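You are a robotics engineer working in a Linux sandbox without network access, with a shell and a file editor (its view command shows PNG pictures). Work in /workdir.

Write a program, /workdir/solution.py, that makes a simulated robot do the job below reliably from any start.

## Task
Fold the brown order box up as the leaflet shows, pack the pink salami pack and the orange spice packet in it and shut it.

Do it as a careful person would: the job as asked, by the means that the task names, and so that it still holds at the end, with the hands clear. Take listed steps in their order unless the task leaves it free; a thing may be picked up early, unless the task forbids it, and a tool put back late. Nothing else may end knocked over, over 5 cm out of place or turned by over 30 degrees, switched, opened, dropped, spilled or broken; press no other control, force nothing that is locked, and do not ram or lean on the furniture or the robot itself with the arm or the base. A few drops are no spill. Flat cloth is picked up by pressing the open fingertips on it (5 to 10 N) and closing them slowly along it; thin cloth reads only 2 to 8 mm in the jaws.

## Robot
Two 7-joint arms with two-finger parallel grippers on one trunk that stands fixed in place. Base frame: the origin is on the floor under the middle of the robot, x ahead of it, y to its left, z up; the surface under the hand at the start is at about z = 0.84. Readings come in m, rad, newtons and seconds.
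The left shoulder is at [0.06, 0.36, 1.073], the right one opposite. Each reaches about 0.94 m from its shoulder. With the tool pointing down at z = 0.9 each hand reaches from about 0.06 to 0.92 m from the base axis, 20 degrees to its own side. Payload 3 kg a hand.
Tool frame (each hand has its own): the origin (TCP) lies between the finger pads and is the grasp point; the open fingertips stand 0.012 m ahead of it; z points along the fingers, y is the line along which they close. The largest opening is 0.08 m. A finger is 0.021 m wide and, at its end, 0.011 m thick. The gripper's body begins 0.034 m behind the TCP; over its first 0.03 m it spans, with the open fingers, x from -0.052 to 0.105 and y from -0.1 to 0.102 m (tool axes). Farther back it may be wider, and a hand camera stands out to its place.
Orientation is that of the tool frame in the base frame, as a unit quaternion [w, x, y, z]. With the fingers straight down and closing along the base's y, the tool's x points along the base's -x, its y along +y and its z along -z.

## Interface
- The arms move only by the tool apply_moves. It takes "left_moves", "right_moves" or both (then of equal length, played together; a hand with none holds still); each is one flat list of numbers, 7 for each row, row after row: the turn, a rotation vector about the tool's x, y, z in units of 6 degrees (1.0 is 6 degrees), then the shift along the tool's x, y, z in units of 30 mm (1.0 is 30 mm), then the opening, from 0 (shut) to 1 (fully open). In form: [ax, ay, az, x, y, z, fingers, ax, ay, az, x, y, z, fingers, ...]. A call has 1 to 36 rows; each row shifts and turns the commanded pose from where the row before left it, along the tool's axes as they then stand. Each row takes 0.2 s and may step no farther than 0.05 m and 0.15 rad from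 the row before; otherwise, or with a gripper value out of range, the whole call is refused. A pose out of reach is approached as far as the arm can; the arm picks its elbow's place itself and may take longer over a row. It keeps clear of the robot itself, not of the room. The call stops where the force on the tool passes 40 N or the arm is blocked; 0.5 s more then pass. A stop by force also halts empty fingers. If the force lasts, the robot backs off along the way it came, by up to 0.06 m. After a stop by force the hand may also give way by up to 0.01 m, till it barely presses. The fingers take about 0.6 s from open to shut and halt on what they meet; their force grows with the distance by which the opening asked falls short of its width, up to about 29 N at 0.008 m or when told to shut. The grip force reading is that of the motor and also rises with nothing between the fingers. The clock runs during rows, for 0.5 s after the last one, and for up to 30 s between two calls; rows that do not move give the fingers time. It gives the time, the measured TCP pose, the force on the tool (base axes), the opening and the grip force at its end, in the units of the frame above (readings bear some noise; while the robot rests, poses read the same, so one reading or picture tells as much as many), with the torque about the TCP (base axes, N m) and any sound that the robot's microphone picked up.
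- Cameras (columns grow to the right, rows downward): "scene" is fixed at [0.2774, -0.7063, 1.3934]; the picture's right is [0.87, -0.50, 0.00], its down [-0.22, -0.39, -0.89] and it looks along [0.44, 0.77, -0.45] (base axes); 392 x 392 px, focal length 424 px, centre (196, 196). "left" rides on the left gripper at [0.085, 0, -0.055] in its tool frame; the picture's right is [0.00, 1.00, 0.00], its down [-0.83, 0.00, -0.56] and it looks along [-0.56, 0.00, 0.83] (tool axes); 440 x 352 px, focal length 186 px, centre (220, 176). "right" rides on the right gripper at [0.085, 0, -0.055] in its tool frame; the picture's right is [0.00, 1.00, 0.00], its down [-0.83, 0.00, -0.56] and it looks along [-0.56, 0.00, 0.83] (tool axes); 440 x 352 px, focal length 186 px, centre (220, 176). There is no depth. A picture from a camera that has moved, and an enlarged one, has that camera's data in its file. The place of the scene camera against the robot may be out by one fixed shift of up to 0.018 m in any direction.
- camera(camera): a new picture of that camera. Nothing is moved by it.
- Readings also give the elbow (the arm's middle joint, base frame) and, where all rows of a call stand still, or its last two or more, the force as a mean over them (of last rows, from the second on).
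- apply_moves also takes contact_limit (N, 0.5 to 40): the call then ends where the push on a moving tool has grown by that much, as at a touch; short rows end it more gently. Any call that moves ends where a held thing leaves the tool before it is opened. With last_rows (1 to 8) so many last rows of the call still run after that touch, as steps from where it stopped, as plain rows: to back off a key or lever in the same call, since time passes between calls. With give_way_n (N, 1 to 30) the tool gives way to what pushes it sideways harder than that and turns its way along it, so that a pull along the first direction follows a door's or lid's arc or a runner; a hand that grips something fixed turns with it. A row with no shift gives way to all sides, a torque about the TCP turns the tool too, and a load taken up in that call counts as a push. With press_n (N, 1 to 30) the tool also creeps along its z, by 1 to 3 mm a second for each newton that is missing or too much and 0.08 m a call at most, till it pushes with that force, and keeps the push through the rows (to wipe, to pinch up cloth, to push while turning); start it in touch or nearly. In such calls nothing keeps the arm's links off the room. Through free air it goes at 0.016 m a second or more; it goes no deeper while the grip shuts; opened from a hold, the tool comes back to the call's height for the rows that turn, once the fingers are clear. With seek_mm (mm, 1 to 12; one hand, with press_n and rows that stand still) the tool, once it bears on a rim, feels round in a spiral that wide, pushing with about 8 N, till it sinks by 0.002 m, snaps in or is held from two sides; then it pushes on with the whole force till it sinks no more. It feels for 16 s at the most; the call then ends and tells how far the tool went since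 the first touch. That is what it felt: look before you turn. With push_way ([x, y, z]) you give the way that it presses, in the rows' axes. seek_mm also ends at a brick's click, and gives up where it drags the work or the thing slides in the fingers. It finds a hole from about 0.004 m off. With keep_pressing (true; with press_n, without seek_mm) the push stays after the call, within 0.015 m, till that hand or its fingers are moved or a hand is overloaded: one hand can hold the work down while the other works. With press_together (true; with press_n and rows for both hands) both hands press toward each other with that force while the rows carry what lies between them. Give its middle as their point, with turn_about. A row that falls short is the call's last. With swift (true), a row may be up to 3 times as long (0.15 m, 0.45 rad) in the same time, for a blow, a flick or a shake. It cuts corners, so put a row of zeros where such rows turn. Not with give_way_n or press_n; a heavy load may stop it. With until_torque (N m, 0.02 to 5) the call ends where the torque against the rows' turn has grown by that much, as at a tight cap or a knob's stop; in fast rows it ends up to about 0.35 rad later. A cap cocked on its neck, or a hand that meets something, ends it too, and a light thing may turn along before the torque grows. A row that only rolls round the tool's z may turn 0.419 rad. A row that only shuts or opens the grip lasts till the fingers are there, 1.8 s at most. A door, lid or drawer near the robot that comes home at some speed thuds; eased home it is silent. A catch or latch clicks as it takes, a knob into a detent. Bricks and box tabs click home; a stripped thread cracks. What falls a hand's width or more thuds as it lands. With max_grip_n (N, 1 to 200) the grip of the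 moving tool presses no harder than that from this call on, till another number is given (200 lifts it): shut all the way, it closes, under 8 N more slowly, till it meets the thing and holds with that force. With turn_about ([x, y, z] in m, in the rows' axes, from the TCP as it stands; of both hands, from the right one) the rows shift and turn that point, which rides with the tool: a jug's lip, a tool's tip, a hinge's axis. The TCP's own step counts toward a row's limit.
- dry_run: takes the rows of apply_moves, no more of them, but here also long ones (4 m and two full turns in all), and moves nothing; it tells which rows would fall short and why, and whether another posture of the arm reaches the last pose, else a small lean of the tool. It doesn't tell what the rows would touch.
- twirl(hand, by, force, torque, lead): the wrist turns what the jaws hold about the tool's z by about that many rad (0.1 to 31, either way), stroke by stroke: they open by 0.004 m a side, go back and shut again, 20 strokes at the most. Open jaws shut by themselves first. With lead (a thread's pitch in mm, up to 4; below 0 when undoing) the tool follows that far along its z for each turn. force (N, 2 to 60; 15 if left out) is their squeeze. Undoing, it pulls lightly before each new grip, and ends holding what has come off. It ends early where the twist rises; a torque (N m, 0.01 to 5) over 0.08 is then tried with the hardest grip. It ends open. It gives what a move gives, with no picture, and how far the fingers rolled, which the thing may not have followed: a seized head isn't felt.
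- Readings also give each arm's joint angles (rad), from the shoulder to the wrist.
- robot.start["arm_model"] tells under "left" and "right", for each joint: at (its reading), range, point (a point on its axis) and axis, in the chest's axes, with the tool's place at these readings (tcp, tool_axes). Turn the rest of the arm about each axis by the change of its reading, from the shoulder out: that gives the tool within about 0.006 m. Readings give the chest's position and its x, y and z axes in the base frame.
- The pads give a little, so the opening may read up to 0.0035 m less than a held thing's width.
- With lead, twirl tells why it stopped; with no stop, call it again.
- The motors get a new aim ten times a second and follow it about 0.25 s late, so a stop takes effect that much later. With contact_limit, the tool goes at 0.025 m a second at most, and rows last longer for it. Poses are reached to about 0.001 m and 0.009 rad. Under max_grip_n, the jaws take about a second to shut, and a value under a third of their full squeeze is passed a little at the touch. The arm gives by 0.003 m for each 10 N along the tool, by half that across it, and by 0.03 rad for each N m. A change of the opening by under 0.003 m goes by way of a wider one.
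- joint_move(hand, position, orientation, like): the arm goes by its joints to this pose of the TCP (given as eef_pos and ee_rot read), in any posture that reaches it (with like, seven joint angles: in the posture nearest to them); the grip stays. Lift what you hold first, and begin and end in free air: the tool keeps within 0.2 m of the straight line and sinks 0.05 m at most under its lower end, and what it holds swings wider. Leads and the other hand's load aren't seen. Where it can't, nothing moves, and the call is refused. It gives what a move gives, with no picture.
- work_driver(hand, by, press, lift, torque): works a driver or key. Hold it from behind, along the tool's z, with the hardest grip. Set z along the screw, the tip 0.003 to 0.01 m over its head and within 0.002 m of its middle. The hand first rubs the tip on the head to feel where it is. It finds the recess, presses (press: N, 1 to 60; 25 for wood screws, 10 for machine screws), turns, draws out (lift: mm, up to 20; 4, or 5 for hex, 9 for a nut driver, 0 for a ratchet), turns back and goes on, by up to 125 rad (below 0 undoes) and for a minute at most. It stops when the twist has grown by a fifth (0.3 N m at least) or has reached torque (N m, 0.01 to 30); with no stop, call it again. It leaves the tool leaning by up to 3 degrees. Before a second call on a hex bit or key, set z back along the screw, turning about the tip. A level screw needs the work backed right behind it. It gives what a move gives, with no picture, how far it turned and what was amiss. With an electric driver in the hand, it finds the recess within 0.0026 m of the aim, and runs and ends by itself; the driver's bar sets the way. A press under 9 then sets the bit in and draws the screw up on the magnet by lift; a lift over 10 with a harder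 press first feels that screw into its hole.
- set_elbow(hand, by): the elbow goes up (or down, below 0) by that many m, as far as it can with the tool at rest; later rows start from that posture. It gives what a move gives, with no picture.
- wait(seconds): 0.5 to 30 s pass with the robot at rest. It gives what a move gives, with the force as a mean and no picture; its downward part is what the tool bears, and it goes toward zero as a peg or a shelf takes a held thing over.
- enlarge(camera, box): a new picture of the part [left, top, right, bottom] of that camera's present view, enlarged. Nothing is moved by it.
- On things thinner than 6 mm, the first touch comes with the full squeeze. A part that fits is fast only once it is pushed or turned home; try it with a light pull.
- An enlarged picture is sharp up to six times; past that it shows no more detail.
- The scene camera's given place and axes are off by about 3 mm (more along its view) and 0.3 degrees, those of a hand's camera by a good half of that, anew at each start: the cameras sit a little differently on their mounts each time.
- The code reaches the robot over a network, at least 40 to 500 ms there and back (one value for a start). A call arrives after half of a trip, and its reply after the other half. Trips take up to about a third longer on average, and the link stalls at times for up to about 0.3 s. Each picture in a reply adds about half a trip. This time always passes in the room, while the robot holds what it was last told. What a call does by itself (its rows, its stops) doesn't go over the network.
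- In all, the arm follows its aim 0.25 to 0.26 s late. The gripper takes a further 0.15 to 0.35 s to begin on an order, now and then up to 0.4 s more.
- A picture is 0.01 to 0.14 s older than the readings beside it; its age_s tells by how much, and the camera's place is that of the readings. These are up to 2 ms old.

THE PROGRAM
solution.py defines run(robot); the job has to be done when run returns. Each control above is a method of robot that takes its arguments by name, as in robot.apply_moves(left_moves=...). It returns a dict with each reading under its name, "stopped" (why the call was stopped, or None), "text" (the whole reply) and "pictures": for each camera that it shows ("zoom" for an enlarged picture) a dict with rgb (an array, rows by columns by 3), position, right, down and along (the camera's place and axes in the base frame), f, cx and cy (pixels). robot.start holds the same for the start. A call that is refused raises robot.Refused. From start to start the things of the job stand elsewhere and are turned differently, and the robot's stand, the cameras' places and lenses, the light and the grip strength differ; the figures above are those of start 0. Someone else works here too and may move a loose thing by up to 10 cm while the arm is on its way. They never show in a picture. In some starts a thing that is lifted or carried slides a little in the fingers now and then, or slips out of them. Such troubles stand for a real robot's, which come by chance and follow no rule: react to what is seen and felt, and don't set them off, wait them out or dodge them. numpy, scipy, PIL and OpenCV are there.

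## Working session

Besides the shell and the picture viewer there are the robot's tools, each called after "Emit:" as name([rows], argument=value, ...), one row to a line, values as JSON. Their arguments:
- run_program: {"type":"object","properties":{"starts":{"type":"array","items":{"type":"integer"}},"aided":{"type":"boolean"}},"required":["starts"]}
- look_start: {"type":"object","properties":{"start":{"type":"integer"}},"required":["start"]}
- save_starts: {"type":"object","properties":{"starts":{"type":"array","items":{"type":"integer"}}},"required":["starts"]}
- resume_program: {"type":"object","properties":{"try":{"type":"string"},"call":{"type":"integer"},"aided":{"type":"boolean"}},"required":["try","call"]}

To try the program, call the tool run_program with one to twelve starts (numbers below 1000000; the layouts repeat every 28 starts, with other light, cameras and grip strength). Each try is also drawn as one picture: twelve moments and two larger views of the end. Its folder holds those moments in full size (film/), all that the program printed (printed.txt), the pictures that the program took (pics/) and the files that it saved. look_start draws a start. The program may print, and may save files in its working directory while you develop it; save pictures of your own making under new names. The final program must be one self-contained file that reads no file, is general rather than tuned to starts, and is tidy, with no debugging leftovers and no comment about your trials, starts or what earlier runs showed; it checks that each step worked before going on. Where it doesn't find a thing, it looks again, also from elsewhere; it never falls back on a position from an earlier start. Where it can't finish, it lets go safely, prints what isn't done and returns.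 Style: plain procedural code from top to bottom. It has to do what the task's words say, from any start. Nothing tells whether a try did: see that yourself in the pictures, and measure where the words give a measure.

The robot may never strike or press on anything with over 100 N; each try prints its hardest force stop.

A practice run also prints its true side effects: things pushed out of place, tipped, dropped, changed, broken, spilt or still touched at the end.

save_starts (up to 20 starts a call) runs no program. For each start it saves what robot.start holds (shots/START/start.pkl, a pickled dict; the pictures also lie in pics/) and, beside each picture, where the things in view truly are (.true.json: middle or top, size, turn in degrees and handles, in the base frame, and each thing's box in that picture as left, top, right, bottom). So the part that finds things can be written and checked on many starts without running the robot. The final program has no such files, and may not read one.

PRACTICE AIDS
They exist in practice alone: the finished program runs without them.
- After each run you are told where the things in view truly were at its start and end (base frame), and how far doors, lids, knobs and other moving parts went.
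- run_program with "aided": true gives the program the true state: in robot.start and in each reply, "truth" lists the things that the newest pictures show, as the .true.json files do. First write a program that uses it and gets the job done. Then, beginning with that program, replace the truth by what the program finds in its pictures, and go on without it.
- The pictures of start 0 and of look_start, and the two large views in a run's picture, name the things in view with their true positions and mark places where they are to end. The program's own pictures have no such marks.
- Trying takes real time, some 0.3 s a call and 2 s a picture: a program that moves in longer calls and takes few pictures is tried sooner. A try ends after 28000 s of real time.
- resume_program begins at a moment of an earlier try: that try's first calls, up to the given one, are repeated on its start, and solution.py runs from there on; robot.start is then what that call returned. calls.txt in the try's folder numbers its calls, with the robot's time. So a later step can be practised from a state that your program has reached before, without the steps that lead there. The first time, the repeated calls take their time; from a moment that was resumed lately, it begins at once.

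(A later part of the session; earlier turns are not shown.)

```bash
        shift = on_blank(place, BLANK_MIDDLE) - on_blank(goal, BLANK_MIDDLE)
        return shift @ shift + 1.5 * (BLANK_RADIUS * np.radians(place[2] - goal[2])) ** 2 + 20 * danger(place) ** 2

    best, least = None, 0.9 * cost(place)
    for edge, way in PUSH_POINTS:
        for distance in (0, 6, 12, 20, 30, 45, 60, 80, 100, 125, 150):
            after = slid(place, edge, way, distance)
            finger = on_blank(after, edge - 25 * way)
            if (np.linalg.norm(finger - SHOULDER[LEFT]) > 790 or crowding(finger[None]) > 0
                    or abs(after[2] - place[2]) > 35 or danger(after) > danger(place) + 1):
                break
            if cost(after) < least:
                best, least = (edge, way, distance), cost(after)
    return best


def push_blank(robot, place, edge, way, distance):
    def finger(travel, gap, height):
        now = slid(place, edge, way, travel)
        normal = rot_z(now[2])[:2, :2] @ way
        point = on_blank(now, edge) - normal * (gap + 9 * abs(normal[0]) + 11 * abs(normal[1]))
        return np.array([*point, scene['height'] + height + 12]), tool(180), 0

    move(robot, LEFT, finger(0, 11, 40), step=45)
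    move(robot, LEFT, finger(0, 11, 6))
    move_exactly(robot, LEFT, finger(0, 11, 1))
    move(robot, LEFT, *[finger(travel, 0, 1) for travel in np.linspace(0, distance, distance // 12 + 2)],
         finger(distance, 0, 1), finger(distance, 6, 1), finger(distance, 8, 40))
    state.update(zip(('x', 'y', 'yaw'), slid(place, edge, way, distance)))


def lay_blank_ready(robot):
    """Push the blank by its edges to where both hands reach what they need of it."""
    goal = counter_goal(62, work_line(320), -52)
    state['yaw'] = (state['yaw'] - goal[2] + 180) % 360 - 180 + goal[2]
    for _ in range(16):
        look_at_blank(robot)
        place = (state['x'], state['y'], state['yaw'])
        off, askew = np.hypot(place[0] - goal[0], place[1] - goal[1]), abs(place[2] - goal[2])
        chosen = choose_push(place, goal)
        if (off < 12 and askew < 5) or not chosen:
            break
        push_blank(robot, place, *chosen)
    require(off < 35 and askew < 12, 'the flat box could not be laid ready')


# ---------------------------------------------------------------- back and front wall

def hold_base(robot, u):
    axes = tool(-90, 25)
    move(robot, RIGHT, put([u, 0, 30], axes, 0, (9, 0, 12)), put([u, 0, 7], axes, 0, (9, 0, 12)), step=20)
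    bear_down(robot, RIGHT, 24)


def lift_edge(robot, hand, force, way, arc, axis, stages):
    """Lift a flat flap by pushing against its edge while rising along `arc`, a function of the angle."""
    push_till_felt(robot, hand, force, way)
    for first, last in zip(stages, stages[1:]):
        angles = np.linspace(first, last, int((last - first) / 2.3) + 2)[1:]
        push(robot, hand, force, turned((first + 5) * np.array(axis)) @ way,
             *[shifted(hand, arc(angle) - arc(first)) for angle in angles])


def lift_lid_end(robot):
    """Bend the back wall up a little, so that a finger gets under the far end of the lid."""
    edge, way = np.array([-100, 181.8, 0]), np.array([0.33, -0.944, 0])

    def arc(angle):
        return np.array([0, 135.4 * cos(angle), 135.4 * sin(angle)])

    def finger(point):
        return put(point, tool(199), 0, (0, -11, 12))

    move(robot, LEFT, finger(edge - 10 * way + 60 * UP), finger(edge - 10 * way + 6 * UP), step=40)
    move_exactly(robot, LEFT, finger(edge - 10 * way + 0.7 * UP))
    lift_edge(robot, LEFT, 8, way, arc, (1, 0, 0), (0, 14, 42))
    low = edge + arc(12) - arc(0)
    move(robot, LEFT, *[shifted(LEFT, arc(angle) - arc(42) - (42 - angle) / 7 * way) for angle in np.linspace(38.5, 14, 8)],
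         finger(low - 7 * way), finger(low - 13 * way), finger(low - 30 * way + 50 * UP))


def tuck_pinch_pose(back_wall, lid, tuck, opening=0, rise=0):
    """The fingers on the end of the tuck, in line with it, for these angles of the three creases."""
    point = (lid_hinge(back_wall) + rot_x(back_wall + lid) @ [-45, 89.7, 0]
             + rot_x(back_wall + lid + tuck) @ [0, 45, 0] + rise * UP)
    return put(point, rot_x(back_wall + lid + tuck - 90) @ tool(180), opening, (0, 0, 0))


def fold_back_wall(robot):
    """Raise the back wall with the lid on it, and fold it far over so that it stays up."""
    def scoop(angle, radius=204, opening=80):
        point = [-45, 46.4 + radius * cos(angle), radius * sin(angle)]
        return put(point, rot_x(-20) @ tool(180), opening, (0, opening / 2, 0))

    move(robot, RIGHT, put([60, -20, 120], tool(-90, 25)), step=45)
    hold_base(robot, -30)
    if card_point('tuck', 0, 251)[2] < 25:
        look(robot, [LEFT])
        lift_lid_end(robot)
        look(robot, [LEFT], {'back wall': 12})
        require(card_point('tuck', 0, 251)[2] > 22, 'the lid did not come up off the counter')
    move(robot, RIGHT, put([-30, 0, 30], tool(-90, 25), 0, (9, 0, 12)))
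    hold_base(robot, 60)

    now = bearing(card_point('tuck', 0, 251)[1:] - [46.4, 0])
    move(robot, LEFT, scoop(now + 13, 250), scoop(now, 222), step=40)
    move(robot, LEFT, scoop(now - 7.5, 212), step=15)
    move(robot, LEFT, *[scoop(angle, 204, np.interp(angle, (50, 75), (80, 24))) for angle in np.arange(now - 7.5, 85, 3.3)])
    move(robot, LEFT, scoop(88, 195, 24), step=12)
    move(robot, LEFT, tuck_pinch_pose(90, 12, 4, 24), step=12)
    state.update({'back wall': 90, 'lid': 3, 'tuck': 1})
    pinch(robot, LEFT, 'tuck')
    move(robot, RIGHT, shifted(RIGHT, [0, -10, 20]), shifted(RIGHT, [90, -40, 55]), shifted(RIGHT, [200, -80, 130]), step=40)

    for first, last, lid, tuck in ((90, 110, 12, 10), (110, 130, 10, 6), (130, 148, 5, 0), (148, 120, 3, 0), (120, 81, 3, 0)):
        angles = np.linspace(first, last, abs(last - first) // 5 + 2)[1:]
        move(robot, LEFT, *[tuck_pinch_pose(angle, lid, tuck, rise=1) for angle in angles], step=48, swing=8)
    done.add('back wall folded')
    drag_to_edge(robot)


def drag_to_edge(robot):
    """Drag the blank by its tuck till the front wall sticks out over the counter's edge, and let go."""
    carry(robot, LEFT, counter_goal(53, work_line(340) + 5, -90))
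    grip(robot, LEFT, 56)
    move(robot, LEFT, backed_off(aim[LEFT], 50))
    look(robot, BOTH, {'back wall': 66})


def overhang():
    """How far the front wall's crease, at the right hand's place, lies in from the counter's edge."""
    return (put([62, -46.4, 0], np.eye(3), spot=(0, 0, 0))[0] @ rot_z(scene['bearing']))[0] - scene['edge']


def raise_back_wall(robot):
    if 'back wall folded' not in done:
        fold_back_wall(robot)
    for _ in range(2):
        if -20 < overhang() < 22 and abs(state['yaw'] + 90 - scene['bearing']) < 12:
            break
        pose = tuck_pinch_pose(state['back wall'], state['lid'], state['tuck'], 50)
        move(robot, LEFT, backed_off(pose, 50, 30), backed_off(pose, 40), pose)
        pinch(robot, LEFT, 'tuck')
        move(robot, LEFT, tuck_pinch_pose(81, 3, 0, rise=1), step=12)
        drag_to_edge(robot)
    require(state['back wall'] > 50, 'the back wall does not stay up')
    require(-20 < overhang() < 22, "the front wall does not stick out over the counter's edge")


def front_pinch_pose(side, angle, lean, opening=0, u=56, rise=0):
    """The fingers on the front wall's upper edge, near one of its ends."""
    point = [side * u, -46.4 - 50 * cos(angle), 1.5 + 50 * sin(angle) + rise]
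    return put(point, rot_x(90 - angle) @ tool(90 - 90 * side, lean), opening, (0, 0, 0))


def turn_up_front_wall(robot):
    """Pinch the front wall where it sticks out, turn it up, and slide the blank back onto the counter."""
    def wall(angle, opening=0, rise=0):
        return front_pinch_pose(RIGHT, angle, 0, opening, 62, rise)

    grip(robot, RIGHT, 40)
    swing_to(robot, RIGHT, backed_off(wall(0, 40), 45, 120), [0.91, 0.74, 0.26, 2.08, -2.06, 1.57, 1.19])
    move(robot, RIGHT, backed_off(wall(0, 40), 45), step=40)
    move(robot, RIGHT, wall(0, 40), step=15)
    pinch(robot, RIGHT, 'front wall')
    state['front wall'] = 48
    move(robot, RIGHT, *[wall(angle) for angle in np.linspace(0, 104, 19)[1:]], wall(96), wall(88), wall(88, rise=0.5))
    carry(robot, RIGHT, work_place(340))
    move(robot, RIGHT, *[wall(angle) for angle in (80, 72, 64, 58)])
    grip(robot, RIGHT, 40)
    move(robot, RIGHT, backed_off(aim[RIGHT], 40), backed_off(aim[RIGHT], 40, 60))
    look(robot, BOTH, {'front wall': 48})


def fold_front_wall(robot):
    """Raise the front wall, and push it far over so that it stays upright."""
    def finger(angle, radius=50, gap=0):
        point = [35, -46.4 - gap, 1.5] + rot_x(-angle) @ [0, -radius, -1.5]
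        return put(point, tool(-90), 0, (-9, 0, 12))

    if state['front wall'] < 25:
        turn_up_front_wall(robot)
        require(state['front wall'] > 25, 'the front wall did not come up')
    holder = tool(180, 25)
    move(robot, LEFT, put([-145, 0, 90], holder, 64), put([-145, 0, 30], holder, 64), step=40)
    move(robot, LEFT, put([-145, 0, 7], holder, 64, (9, 0, 12)), step=20)
    bear_down(robot, LEFT, 26)

    now = state['front wall'] + 4
    move(robot, RIGHT, finger(80, 110, 50), finger(now, 50, 20), step=40)
    for first, last in ((now, 130), (130, 150), (150, 166), (166, 130), (130, 80)):
        move(robot, RIGHT, *[finger(angle) for angle in np.linspace(first, last, int(abs(last - first) / 5) + 3)])
    move(robot, RIGHT, finger(75, 50, 10), shifted(RIGHT, [80, -20, 70]))
    ease_off(robot, LEFT)
    move(robot, LEFT, shifted(LEFT, [-20, 0, 80]))
    look(robot, BOTH, {'front wall': 84, ('front ear', LEFT): -9, ('front ear', RIGHT): -9})
    require(state['front wall'] > 77, 'the front wall does not stay upright')


# ---------------------------------------------------------------- the side walls

def hold_front_wall(robot, hand, goal=None):
    """Pinch the front wall, slide the box to `goal` if one is given, and hold it down."""
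    pose = front_pinch_pose(hand, state['front wall'], 28, 32)
    move(robot, hand, backed_off(pose, 60, 60), backed_off(pose, 45), step=40)
    move(robot, hand, pose, step=15)
    pinch(robot, hand, 'front wall')
    move(robot, hand, front_pinch_pose(hand, 88, 28, rise=0.5))
    state['front wall'] = 88
    if goal:
        carry(robot, hand, goal)
    bear_down(robot, hand, 12)


def release(robot, hand, opening):
    ease_off(robot, hand)
    grip(robot, hand, opening)
    move(robot, hand, backed_off(aim[hand], 60))


def fold_back_ear(robot, side):
    """Push the ear in by its outer corner, then stroke it against the back wall."""
    wall = state['back wall']
    pushed_wall, leans, height = (max(76, wall), (28, 28, 25, 18, 15), 46) if side == RIGHT else (88, (20, 20, 14, 8, 8), 41)

    def corner(ear, wall, yaw, lean, gap):
        point = [0, 46.4, 1.5] + rot_x(wall) @ [side * (84.9 + 42.6 * cos(ear)), 42, 42.6 * sin(ear)]
        return put(point, tool(-90 + side * yaw, lean), 80, (3, side * (54 + gap), 4))

    def stroke(u, gap):
        point = [side * u, 44.9 + height * cos(wall) / sin(wall) - gap, height]
        return put(point, tool(-90, leans[4]), 64, (-9, side * 46, 12))

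    start = corner(0, wall, 45, leans[0], 10)
    move(robot, side, backed_off(start, 70, 30), backed_off(start, 40), step=40)
    move(robot, side, start, step=15)
    move(robot, side, corner(0, wall, 45, leans[0], -2), corner(12, pushed_wall, 42, leans[1], -2),
         corner(30, pushed_wall, 25, leans[2], -2), corner(55, (pushed_wall + wall) / 2, 5, leans[3], 0), step=6, swing=4.5)
    move(robot, side, stroke(92, 14), stroke(75, 11), stroke(60, 10), step=8)
    move(robot, side, stroke(92, 10), step=6)
    move(robot, side, stroke(105, 10), backed_off(stroke(105, 10), 60), step=20)


def fold_front_ear(robot, side):
    """Push the ear in from the front, then stroke it against the front wall."""
    def finger(u, v, z=36):
        return put([side * u, v, z], tool(-90), 48, (9, side * 38, 12))

    move(robot, side, finger(102, -80, 100), finger(102, -80))
    move(robot, side, finger(102, -37), finger(102, -37), finger(62, -37), step=8)
    move(robot, side, finger(92, -37), step=7)
    move(robot, side, finger(110, -37), finger(130, -31, 70))


def lift_side(robot, side):
    """Bend the end of the side strip up, so that a finger gets under it."""
    def arc(angle):
        return np.array([side * 64 * cos(angle), 0, 64 * sin(angle) + min(9, 0.45 * angle)])

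    def finger(z):
        return put([side * 224, -24, z], tool(-90), 0, (0, side * 11, 12))

    move(robot, side, finger(60), step=40)
    move(robot, side, finger(6))
    move_exactly(robot, side, finger(1.2))
    lift_edge(robot, side, 6, np.array([-side, 0, 0]), arc, (0, -side, 0), (0, 12, 28, 45))
    move(robot, side, *[shifted(side, arc(angle) - arc(45)) for angle in (38, 30, 22)])
    move(robot, side, shifted(side, [side * 15, 0, 0]))


def raise_side(robot, side):
    """Scoop the side strip up against the ears, and bend its end over them."""
    def finger(u, z, opening=80):
        return put([side * u, -22, z], rot_y(side * 20) @ tool(-90), opening, (0, -side * opening / 2, 12))

    move(robot, side, finger(232, 60), finger(230, 7), finger(214, 7), step=20)
    angles = np.arange(10, 91, 4)
    move(robot, side, *[finger(84.3 + radius * cos(angle), radius * sin(angle) - 11, np.interp(angle, (40, 90), (80, 40)))
                        for angle, radius in zip(angles, np.interp(angles, (8, 30), (128, 123)))])
    move(robot, side, *[finger(88 + 48 * cos(angle), 63 + 48 * sin(angle), 40) for angle in range(100, 171, 10)])
    move(robot, side, finger(52, 92, 40), finger(100, 102, 40), finger(160, 100, 40), step=12)


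def wall_pose(side, z, opening, lean=0):
    """The fingers astride a side wall."""
    return put([side * 85, -12, z], tool(-90, lean), opening)


def roll_side(robot, side, lean):
    """Roll the inner wall down over the ears with one finger, and squeeze the double wall together."""
    def finger(u, z, opening=64):
        return put([side * u, -12, z], tool(-90, lean), opening, (0, side * opening / 2, 12))

    move(robot, side, finger(190, 135), finger(190, 94), step=40)
    move(robot, side, finger(150, 94), finger(110, 97), finger(75, 92), finger(63, 78), finger(61, 60),
         finger(61, 60, 48), finger(61, 58, 32), finger(61, 52, 32), step=8)
    move(robot, side, finger(62, 40, 30), finger(64, 28, 28), finger(68, 26, 24), step=6)
    move(robot, side, wall_pose(side, 26, 0, lean), step=2, max_grip_n=200)
    grip(robot, side, 0)
    state.update({('outer wall', side): 90, ('wall top', side): 70, ('inner wall', side): 110})
    require(7 < reading[side]['opening'] < 16, 'the inner wall did not roll in')


def behind_tuck_pose(angle, radius=203, gap=0):
    """The left hand's far finger behind the end of the upright lid."""
    point = [-45, 46.4 + radius * cos(angle) + gap, 1.5 + radius * sin(angle)]
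    return put(point, tool(180, 20), 48, (0, 24, 0))


def stand_back_wall(robot):
    now = bearing(card_point('tuck', 0, 251)[1:] - [46.4, 1.5])
    move(robot, LEFT, behind_tuck_pose(now + 18, 260), behind_tuck_pose(now, 240), behind_tuck_pose(now, 204, 22), step=40)
    move(robot, LEFT, *[behind_tuck_pose(angle) for angle in np.linspace(now, 93, 18)])
    state['back wall'] = 84


def click_home(robot, side, heard_before):
    """Slide the lightly closed fingers down the double wall till its tab clicks into the base."""
    move(robot, side, *[aim[side]] * 4, max_grip_n=5)
    for force in (12, 20, 30, 30):
        if not any('click' in sound for sound in sounds[heard_before:]):
            push(robot, side, force, -UP)
    require(any('click' in sound for sound in sounds[heard_before:]), "the side wall's tab did not click home")
    locked = [(name, side) for name in ('front ear', 'back ear', 'outer wall', 'wall top', 'inner wall')]
    state.update(dict.fromkeys(locked, 90))
    done.update(locked)


def hold_side_wall(robot, side):
    """Press a side wall fully home with the palm, and hold the box by it."""
    move(robot, side, wall_pose(side, 30, 24), step=15)
    move(robot, side, wall_pose(side, 21, 24), step=5)
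    push_till_felt(robot, side, 25, -UP)
    grip(robot, side, 0, max_grip_n=200)
    bear_down(robot, side, 16)


def build_side(robot, side):
    """Fold one side: the ears in, the outer wall up, the inner wall over and home. The hand stays on it."""
    if ('inner wall', side) in done:
        return
    hold_front_wall(robot, -side, work_place(240) if side == LEFT else None)
    look(robot, [side])
    if state['outer wall', side] < 20:
        if state['back ear', side] < 58:
            fold_back_ear(robot, side)
        if state['front ear', side] < 65:
            fold_front_ear(robot, side)
        look(robot, [side], {'back wall': state['back wall'] - 8 * (side == RIGHT), ('back ear', side): 72, ('front ear', side): 85})
        require(state['back ear', side] > 55 and state['front ear', side] > 60, 'the ears do not stay folded in')
        lift_side(robot, side)
        raise_side(robot, side)
        look(robot, [side], {('outer wall', side): 46, ('wall top', side): 33})
        require(state['outer wall', side] > 20, 'the side wall did not come up')
    heard_before = len(sounds)
    roll_side(robot, side, 10 if side == RIGHT else 0)
    if side == RIGHT:
        release(robot, LEFT, 48)
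        look(robot, [LEFT])
        stand_back_wall(robot)
    click_home(robot, side, heard_before)
    if side == RIGHT:
        move(robot, LEFT, behind_tuck_pose(86), behind_tuck_pose(79), step=12)
    ease_off(robot, side)
    grip(robot, side, 24)
    hold_side_wall(robot, side)


def open_lid_wide(robot):
    """Bend the lid back out of the way, with the left hand astride the tuck."""
    def finger(angle):
        radius = np.interp(angle, (20, 75), (100, 125))
        return put([-45, 52 + radius * cos(angle), 64 + radius * sin(angle)], tool(180, 20), 48, (0, -24, 12))

    move(robot, LEFT, finger(95), step=10)
    for first, last in ((95, 50), (50, -8), (-8, 60)):
        move(robot, LEFT, *[finger(angle) for angle in np.linspace(first, last, 17)[1:]])
    move(robot, LEFT, shifted(LEFT, [-150, -60, 40]))


def build_right_side(robot):
    build_side(robot, RIGHT)
    open_lid_wide(robot)
    release(robot, RIGHT, 30)
    look(robot, BOTH, {'lid': -45})
    require(state['lid'] < -25, 'the lid does not stay open')


def build_left_side(robot):
    build_side(robot, LEFT)
    release(robot, RIGHT, 32)


E
cat > dev/p5_lid.py <<'E'
# ---------------------------------------------------------------- the lid's flaps

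def lid_point(elevation, u, radius, inward=0):
    """A point of the lid's plane for a lid that rises at `elevation` from straight back."""
    return lid_hinge(state['back wall']) + rot_x(elevation) @ [u, radius, inward]


def lid_elevation():
    return state['back wall'] + state['lid']


def fold_wing(robot, side):
    """Raise the lid by its wing, pinch the wing and turn it in, then smooth it down onto the lid."""
    def under(u, v, z, opening=80):
        return put([side * u, v, z], tool(90 - 90 * side, 45), opening, (0, -side * opening / 2, 12))

    def pinched(elevation, angle, opening=0):
        axes = rot_x(elevation) @ rot_y(-side * angle)
        point = lid_point(elevation, side * 77, 53) + axes @ [side * 37, 0, 0]
        return put(point, axes @ rot_x(-90) @ tool(90 - 90 * side, 52), opening, (0, 0, 0))

    def smoothing(elevation, angle, distance, opening=56):
        point = lid_point(elevation, side * 77, 48) + rot_x(elevation) @ rot_y(-side * angle) @ [side * distance, 0, -1.5]
        return put(point, rot_y(side * 18) @ tool(-90, 15), opening, (0, -side * opening / 2, 12))

    low = lid_point(lid_elevation(), 0, 67) - 30 * UP
    high = lid_hinge(state['back wall']) + [0, 14, 44]
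    move(robot, side, under(170, low[1], low[2] + 90), under(150, low[1], low[2] + 10), step=40)
    move(robot, side, under(112, *low[1:]), step=15)
    move(robot, side, *[under(112 - 8 * t, low[1] + (high[1] - low[1]) * t, low[2] + (high[2] - low[2]) * sin(90 * t), 80 - 48 * t)
                        for t in np.linspace(0, 1, 9)[1:]])
    move(robot, side, pinched(78, 0, 24), step=10)
    pinch(robot, side, 'wing')
    move(robot, side, *[pinched(np.interp(t, (0, 0.4, 1), (78, 48, 55)), 90 * t) for t in np.linspace(0, 1, 17)[1:]], swing=8)
    grip(robot, side, 12)
    move(robot, side, smoothing(48, 90, 30, 24), smoothing(40, 105, 32), smoothing(28, 125, 36), step=6)
    move(robot, side, smoothing(15, 145, 40), smoothing(7, 163, 41), step=6)
    move(robot, side, smoothing(12, 150, 38), smoothing(25, 120, 35), smoothing(32, 85, 35), step=4)
    move(robot, side, smoothing(35, 75, 40), smoothing(35, 80, 80))
    move(robot, side, shifted(side, [side * 80, -30, 80]))


def fold_tuck(robot):
    """Raise the lid, pinch the tuck and fold it in while the lid goes back again."""
    axes = tool(180, 10)

    def behind(elevation, radius, opening=48, gap=0):
        return put(lid_point(elevation, -25, radius) + [0, gap + 1.5, 0], axes, opening, (0, opening / 2, 0))

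    def pinched(elevation, angle, opening=0):
        point = lid_point(elevation, -25, 89.7) + rot_x(elevation + angle) @ [0, 44, 0]
        return put(point, rot_x(elevation + angle - 90) @ axes, opening, (0, 0, 0))

    now = lid_elevation()
    move(robot, LEFT, behind(60, 210), behind(now, 175), behind(now - 6, 144, gap=10), step=40)
    move(robot, LEFT, *[behind(e, np.interp(e, (now, 80), (138, 132)), np.interp(e, (55, 80), (48, 24)))
                        for e in np.linspace(now - 6, 78, 11)])
    move(robot, LEFT, pinched(78, 3, 24), step=10)
    pinch(robot, LEFT, 'tuck')
    move(robot, LEFT, *[pinched(78 - 73 * t, 3 + 107 * t) for t in np.linspace(0, 1, 16)[1:]])
    move(robot, LEFT, *[pinched(5 + 25 * t, 110 - 50 * t) for t in np.linspace(0, 1, 11)[1:]])
    grip(robot, LEFT, 30)
    move(robot, LEFT, backed_off(aim[LEFT], 50))


def take_side_wall(robot, side):
    """Hold the box by a side wall, unless the hand does so already."""
    if reading[side]['force'][2] < 8:
        move(robot, side, wall_pose(side, 130, 24), wall_pose(side, 75, 24), step=40)
        hold_side_wall(robot, side)


def prepare_right_wing(robot):
    take_side_wall(robot, LEFT)
    look(robot, [RIGHT])
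    if state['wing', RIGHT] < 85:
        fold_wing(robot, RIGHT)
    release(robot, LEFT, 24)
    look(robot, BOTH, {('wing', RIGHT): 97})
    require(state['wing', RIGHT] > 82, 'the right wing does not stay folded')


def prepare_left_wing(robot):
    take_side_wall(robot, RIGHT)
    look(robot, [LEFT])
    if state['wing', LEFT] < 85:
        fold_wing(robot, LEFT)
    look(robot, [LEFT], {('wing', LEFT): 97})
    require(state['wing', LEFT] > 82, 'the left wing does not stay folded')


def prepare_tuck(robot):
    take_side_wall(robot, RIGHT)
    if state['tuck'] < 35:
        fold_tuck(robot)
    release(robot, RIGHT, 24)
    look(robot, BOTH, {'tuck': 55})
    require(state['tuck'] > 35, 'the tuck does not stay folded')


# ---------------------------------------------------------------- packing

def grasp_pose(middle, direction, height, opening):
    """The right hand upright across a packet, with its camera toward the robot's right."""
    return np.array([*middle, scene['height'] + height]), tool((direction - 20) % 180 - 160), opening


def pick_up(robot, name):
    length, width = PACKETS[name]
    found = search_packet(robot, name)[1]
    for _ in range(4):
        move(robot, RIGHT, grasp_pose(*found, PACKET_TOP + 90, 80), step=40)
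        closer = find_packet(take_view(robot, RIGHT), name, length, width) or search_packet(robot, name)[1]
        moved, found = np.linalg.norm(closer[0] - found[0]), closer
        if moved < 10:
            break
    scene[name] = found[0]
    move(robot, RIGHT, grasp_pose(*found, PACKET_TOP + 30, width + 20), grasp_pose(*found, PACKET_TOP + 1, width + 20), step=12)
    grip(robot, RIGHT, 0, max_grip_n=25)
    require(abs(reading[RIGHT]['opening'] - width) < 7, f'the right hand did not get hold of the {name}')


def pack(robot, name, floor):
    """Lay a packet lengthwise into the box, on what lies `floor` above the counter there."""
    width = PACKETS[name][1]
    pick_up(robot, name)
    move(robot, RIGHT, backed_off(aim[RIGHT], 80), step=15)
    look(robot, [LEFT])
    middle = (state['front wall'] - state['back wall']) / 2 + 4
    axes = rot_x(7) @ tool(0)
    move(robot, RIGHT, put([190, -10, 95], axes), put([0, middle - 5, 95], axes), step=20)
    require(reading[RIGHT]['opening'] > width - 7, f'the {name} slipped out of the hand')
    move(robot, RIGHT, put([0, middle, max(47, floor + 10)], axes), step=8)
    grip(robot, RIGHT, width + 6, max_grip_n=200)
    move(robot, RIGHT, backed_off(aim[RIGHT], 60), step=15)


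def pack_salami(robot):
    pack(robot, 'salami pack', 3)


def pack_spice(robot):
    pack(robot, 'spice packet', 21)


# ---------------------------------------------------------------- shutting

def hold_wall_top(robot):
    """Hold the box down with the right fingertips, clear of the lid's way."""
    def fingers(u, z):
        return put([u, -6, z], tool(0, 35), 56, (3, 0, 12))

    if reading[RIGHT]['force'][2] < 8:
        move(robot, RIGHT, fingers(150, 130), fingers(90, 80), step=40)
        move(robot, RIGHT, fingers(90, 66), step=10)
        bear_down(robot, RIGHT, 25)


def bring_lid_over(robot):
    """Push the lid over from behind, far enough that it stays half shut."""
    def finger(elevation, radius, gap=1.5):
        hinge = lid_hinge(np.interp(elevation, (60, 180), (state['back wall'], 90)))
        return put(hinge + rot_x(elevation) @ [-10, radius, -gap], tool(180, 10), 0, (0, -11, 12))

    now = lid_elevation()
    behind = card_point('tuck', 0, 251)[1] + 25
    move(robot, LEFT, put([-10, behind + 11, 215], tool(180, 10)), step=40)
    move(robot, LEFT, put([-10, behind + 11, 130], tool(180, 10)), finger(now - 12, 104), step=20)
    stations = [(e, r) for e, r in ((45, 92), (60, 88), (90, 82), (105, 78), (125, 75), (146, 75), (160, 75), (171, 75)) if e > now]
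    move(robot, LEFT, *[finger(*station) for station in stations], step=7)
    move(robot, LEFT, finger(155, 75), finger(135, 75), finger(120, 75), step=5)
    move(robot, LEFT, shifted(LEFT, [-30, 10, 70]))


def guide_tuck_in(robot):
    """Bend the tuck under with the near finger, and lower it behind the front wall."""
    def finger(back_wall, elevation, angle, distance, gap=0):
        point = (lid_hinge(back_wall) + rot_x(elevation) @ [-10, 89.7, 0]
                 + rot_x(elevation + angle) @ [0, distance, -1.5 - gap])
        return put(point, rot_x(6) @ tool(180), 80, (0, -40, 12))

    wall, now, tuck = state['back wall'], lid_elevation(), state['tuck']
    move(robot, LEFT, backed_off(finger(wall, now, tuck, 38, 40), 30), finger(wall, now, tuck, 38, 8), step=30)
    move(robot, LEFT, finger(wall, (now + 136) / 2, 75, 37), finger(wall, 136, 92, 36), finger(85, 136, 100, 36),
         finger(81, 138, 108, 35), step=5)
    move(robot, LEFT, finger(81, 146, 106, 35), finger(81, 152, 104, 34), finger(82, 156, 102, 32), step=4)
    move(robot, LEFT, shifted(LEFT, [0, -10, 4]), step=3)
    move(robot, LEFT, shifted(LEFT, [0, 0, 60]))


def press_lid_down(robot):
    def finger(elevation, rise=0):
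        return put(lid_point(elevation, -10, 72, -1.5) + rise * UP, tool(180), 0, (0, -11, 12))

    now = min(lid_elevation(), 176)
    move(robot, LEFT, finger(now, 60), finger(now, 6), step=30)
    move(robot, LEFT, *[finger(elevation) for elevation in np.linspace(now, 181, 9)], step=4)
    move(robot, LEFT, finger(181, 10), finger(181, 60), step=15)


def square_back_wall(robot):
    def finger(v, z):
        return put([-10, v, z], tool(180), 0, (0, -11, 12))

    move(robot, LEFT, finger(72, 110), finger(72, 52), step=25)
    move(robot, LEFT, finger(48, 52), step=3)
    move(robot, LEFT, finger(56, 52), step=2)
    move(robot, LEFT, finger(70, 52), finger(70, 110))


def shut_lid(robot):
    look(robot, BOTH)
    hold_wall_top(robot)
    look(robot, [LEFT])
    if lid_elevation() < 120:
        bring_lid_over(robot)
        look(robot, [LEFT], {'back wall': 89, 'lid': 42, 'tuck': 55})
        require(lid_elevation() > 112, 'the lid does not stay half shut')
    if state['tuck'] < 80 and lid_elevation() < 150:
        guide_tuck_in(robot)
        look(robot, [LEFT], {'back wall': 86, 'lid': 68, 'tuck': 102})
        require(lid_elevation() > 146, 'the tuck did not go in behind the front wall')
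    press_lid_down(robot)
    square_back_wall(robot)
    ease_off(robot, RIGHT)
    move(robot, RIGHT, shifted(RIGHT, [0, 0, 12]), shifted(RIGHT, [70, 0, 90]))
    look(robot, BOTH, {'back wall': 88, 'lid': 92, 'tuck': 88})
    require(abs(lid_elevation() - 180) < 6, 'the lid does not stay shut')


# ---------------------------------------------------------------- the job

def let_go(robot):
    """Open both hands and lift them clear."""
    for hand in BOTH:
        try:
            ease_off(robot, hand)
            grip(robot, hand, min(80, reading[hand]['opening'] + 16), max_grip_n=200)
            clear = max(0, scene['height'] + 220 - aim[hand][0][2])
            move(robot, hand, backed_off(aim[hand], 40), backed_off(aim[hand], 40, clear), slack=150)
        except (Failed, robot.Refused) as trouble:
            print(f'while letting go: {trouble}')


def attempt(robot, step):
    """Do a step; where it fails, let go, look again and try anew."""
    for tries in range(3):
        try:
            if tries and step not in (survey, lay_blank_ready):
                look(robot, BOTH)
            step(robot)
            return True
        except (Failed, robot.Refused) as trouble:
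            print(f'{step.__name__}: {trouble}')
            let_go(robot)
    return False


STEPS = [survey, lay_blank_ready, calibrate, raise_back_wall, fold_front_wall, build_right_side, build_left_side,
         prepare_right_wing, prepare_left_wing, prepare_tuck, pack_salami, pack_spice, shut_lid]


def begin(robot):
    note(robot.start)
    scene.update(height=840., bearing=0.)
    state.update(dict.fromkeys(CREASES, 0), x=0., y=0., yaw=0., blur=0.)
    state.update({('mount', hand, k): 0. for hand in BOTH for k in range(6)})
    for hand in BOTH:
        aim[hand] = (reading[hand]['place'], reading[hand]['axes'], 80)


def run(robot):
    begin(robot)
    for number, step in enumerate(STEPS):
        if not attempt(robot, step):
            print('Not done:', ', '.join(left.__name__.replace('_', ' ') for left in STEPS[number:]))
            return
    print('The box is folded, packed and shut.')
E
python3 - <<'E'
s=open('/workdir/dev/p1_model.py').read()
s=s.replace("""CARD = 3.0
""","""CARD = 3.0
PACKETS = {'salami pack': (110, 48), 'spice packet': (85, 46)}
PACKET_TOP = 21
BLANK_MIDDLE, BLANK_RADIUS = np.array([0., 50.]), 120.     # of the flat blank's friction on the counter
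PUSH_POINTS = [(np.array([side * u, v]), np.array([side * du, dv])) for side in BOTH for u, v, du, dv in (
    (40, 251, 0, -1), (72, 215, -1, 0), (128, 160, -1, 0), (108, 179, -0.33, -0.94), (127.5, -72, -1, 0),
    (65, -107.5, 0, 1), (216, -24, -1, 0), (216, 24, -1, 0), (198, 42, 0, -1), (198, -42, 0, 1),
    (160, 44, 0, -1), (160, -44, 0, 1))]
""")
open('/workdir/dev/p1_model.py','w').write(s)
E
python3 -c "
import pickle;s=pickle.load(open('/workdir/shots/14/start.pkl','rb'));print(s['arm_model']['right']['range'])"; grep -h "mean" runs/0*/log.txt | head -3; grep -rn "mean" runs/03*/printed.txt | head -3
```

```text
[[-2.86234, 2.86234], [-1.72788, 1.72788], [-2.86234, 2.86234], [0.10472, 3.03687], [-2.86234, 2.86234], [-0.57596, 3.12414], [-3.64774, 2.07694]]
```

```bash
cd /workdir; ls; ls dev; wc -l dev/p*.py
```

```text
__pycache__
dev
pics
runs
shots
solution.py
start0
tmp
arm.py
chk.py
e.py
e2.py
e_back.py
e_ear.py
e_roll.py
l.sh
last.sh
lay.py
lib0.py
mk.sh
mont.py
p1_model.py
p2_vision.py
p3_motion.py
p4_steps.py
p5_lid.py
rect.py
steps.py
t.py
t_pack.py
t_vis.py
top.py
  178 dev/p1_model.py
  198 dev/p2_vision.py
  222 dev/p3_motion.py
  441 dev/p4_steps.py
  278 dev/p5_lid.py
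 1317 total
```

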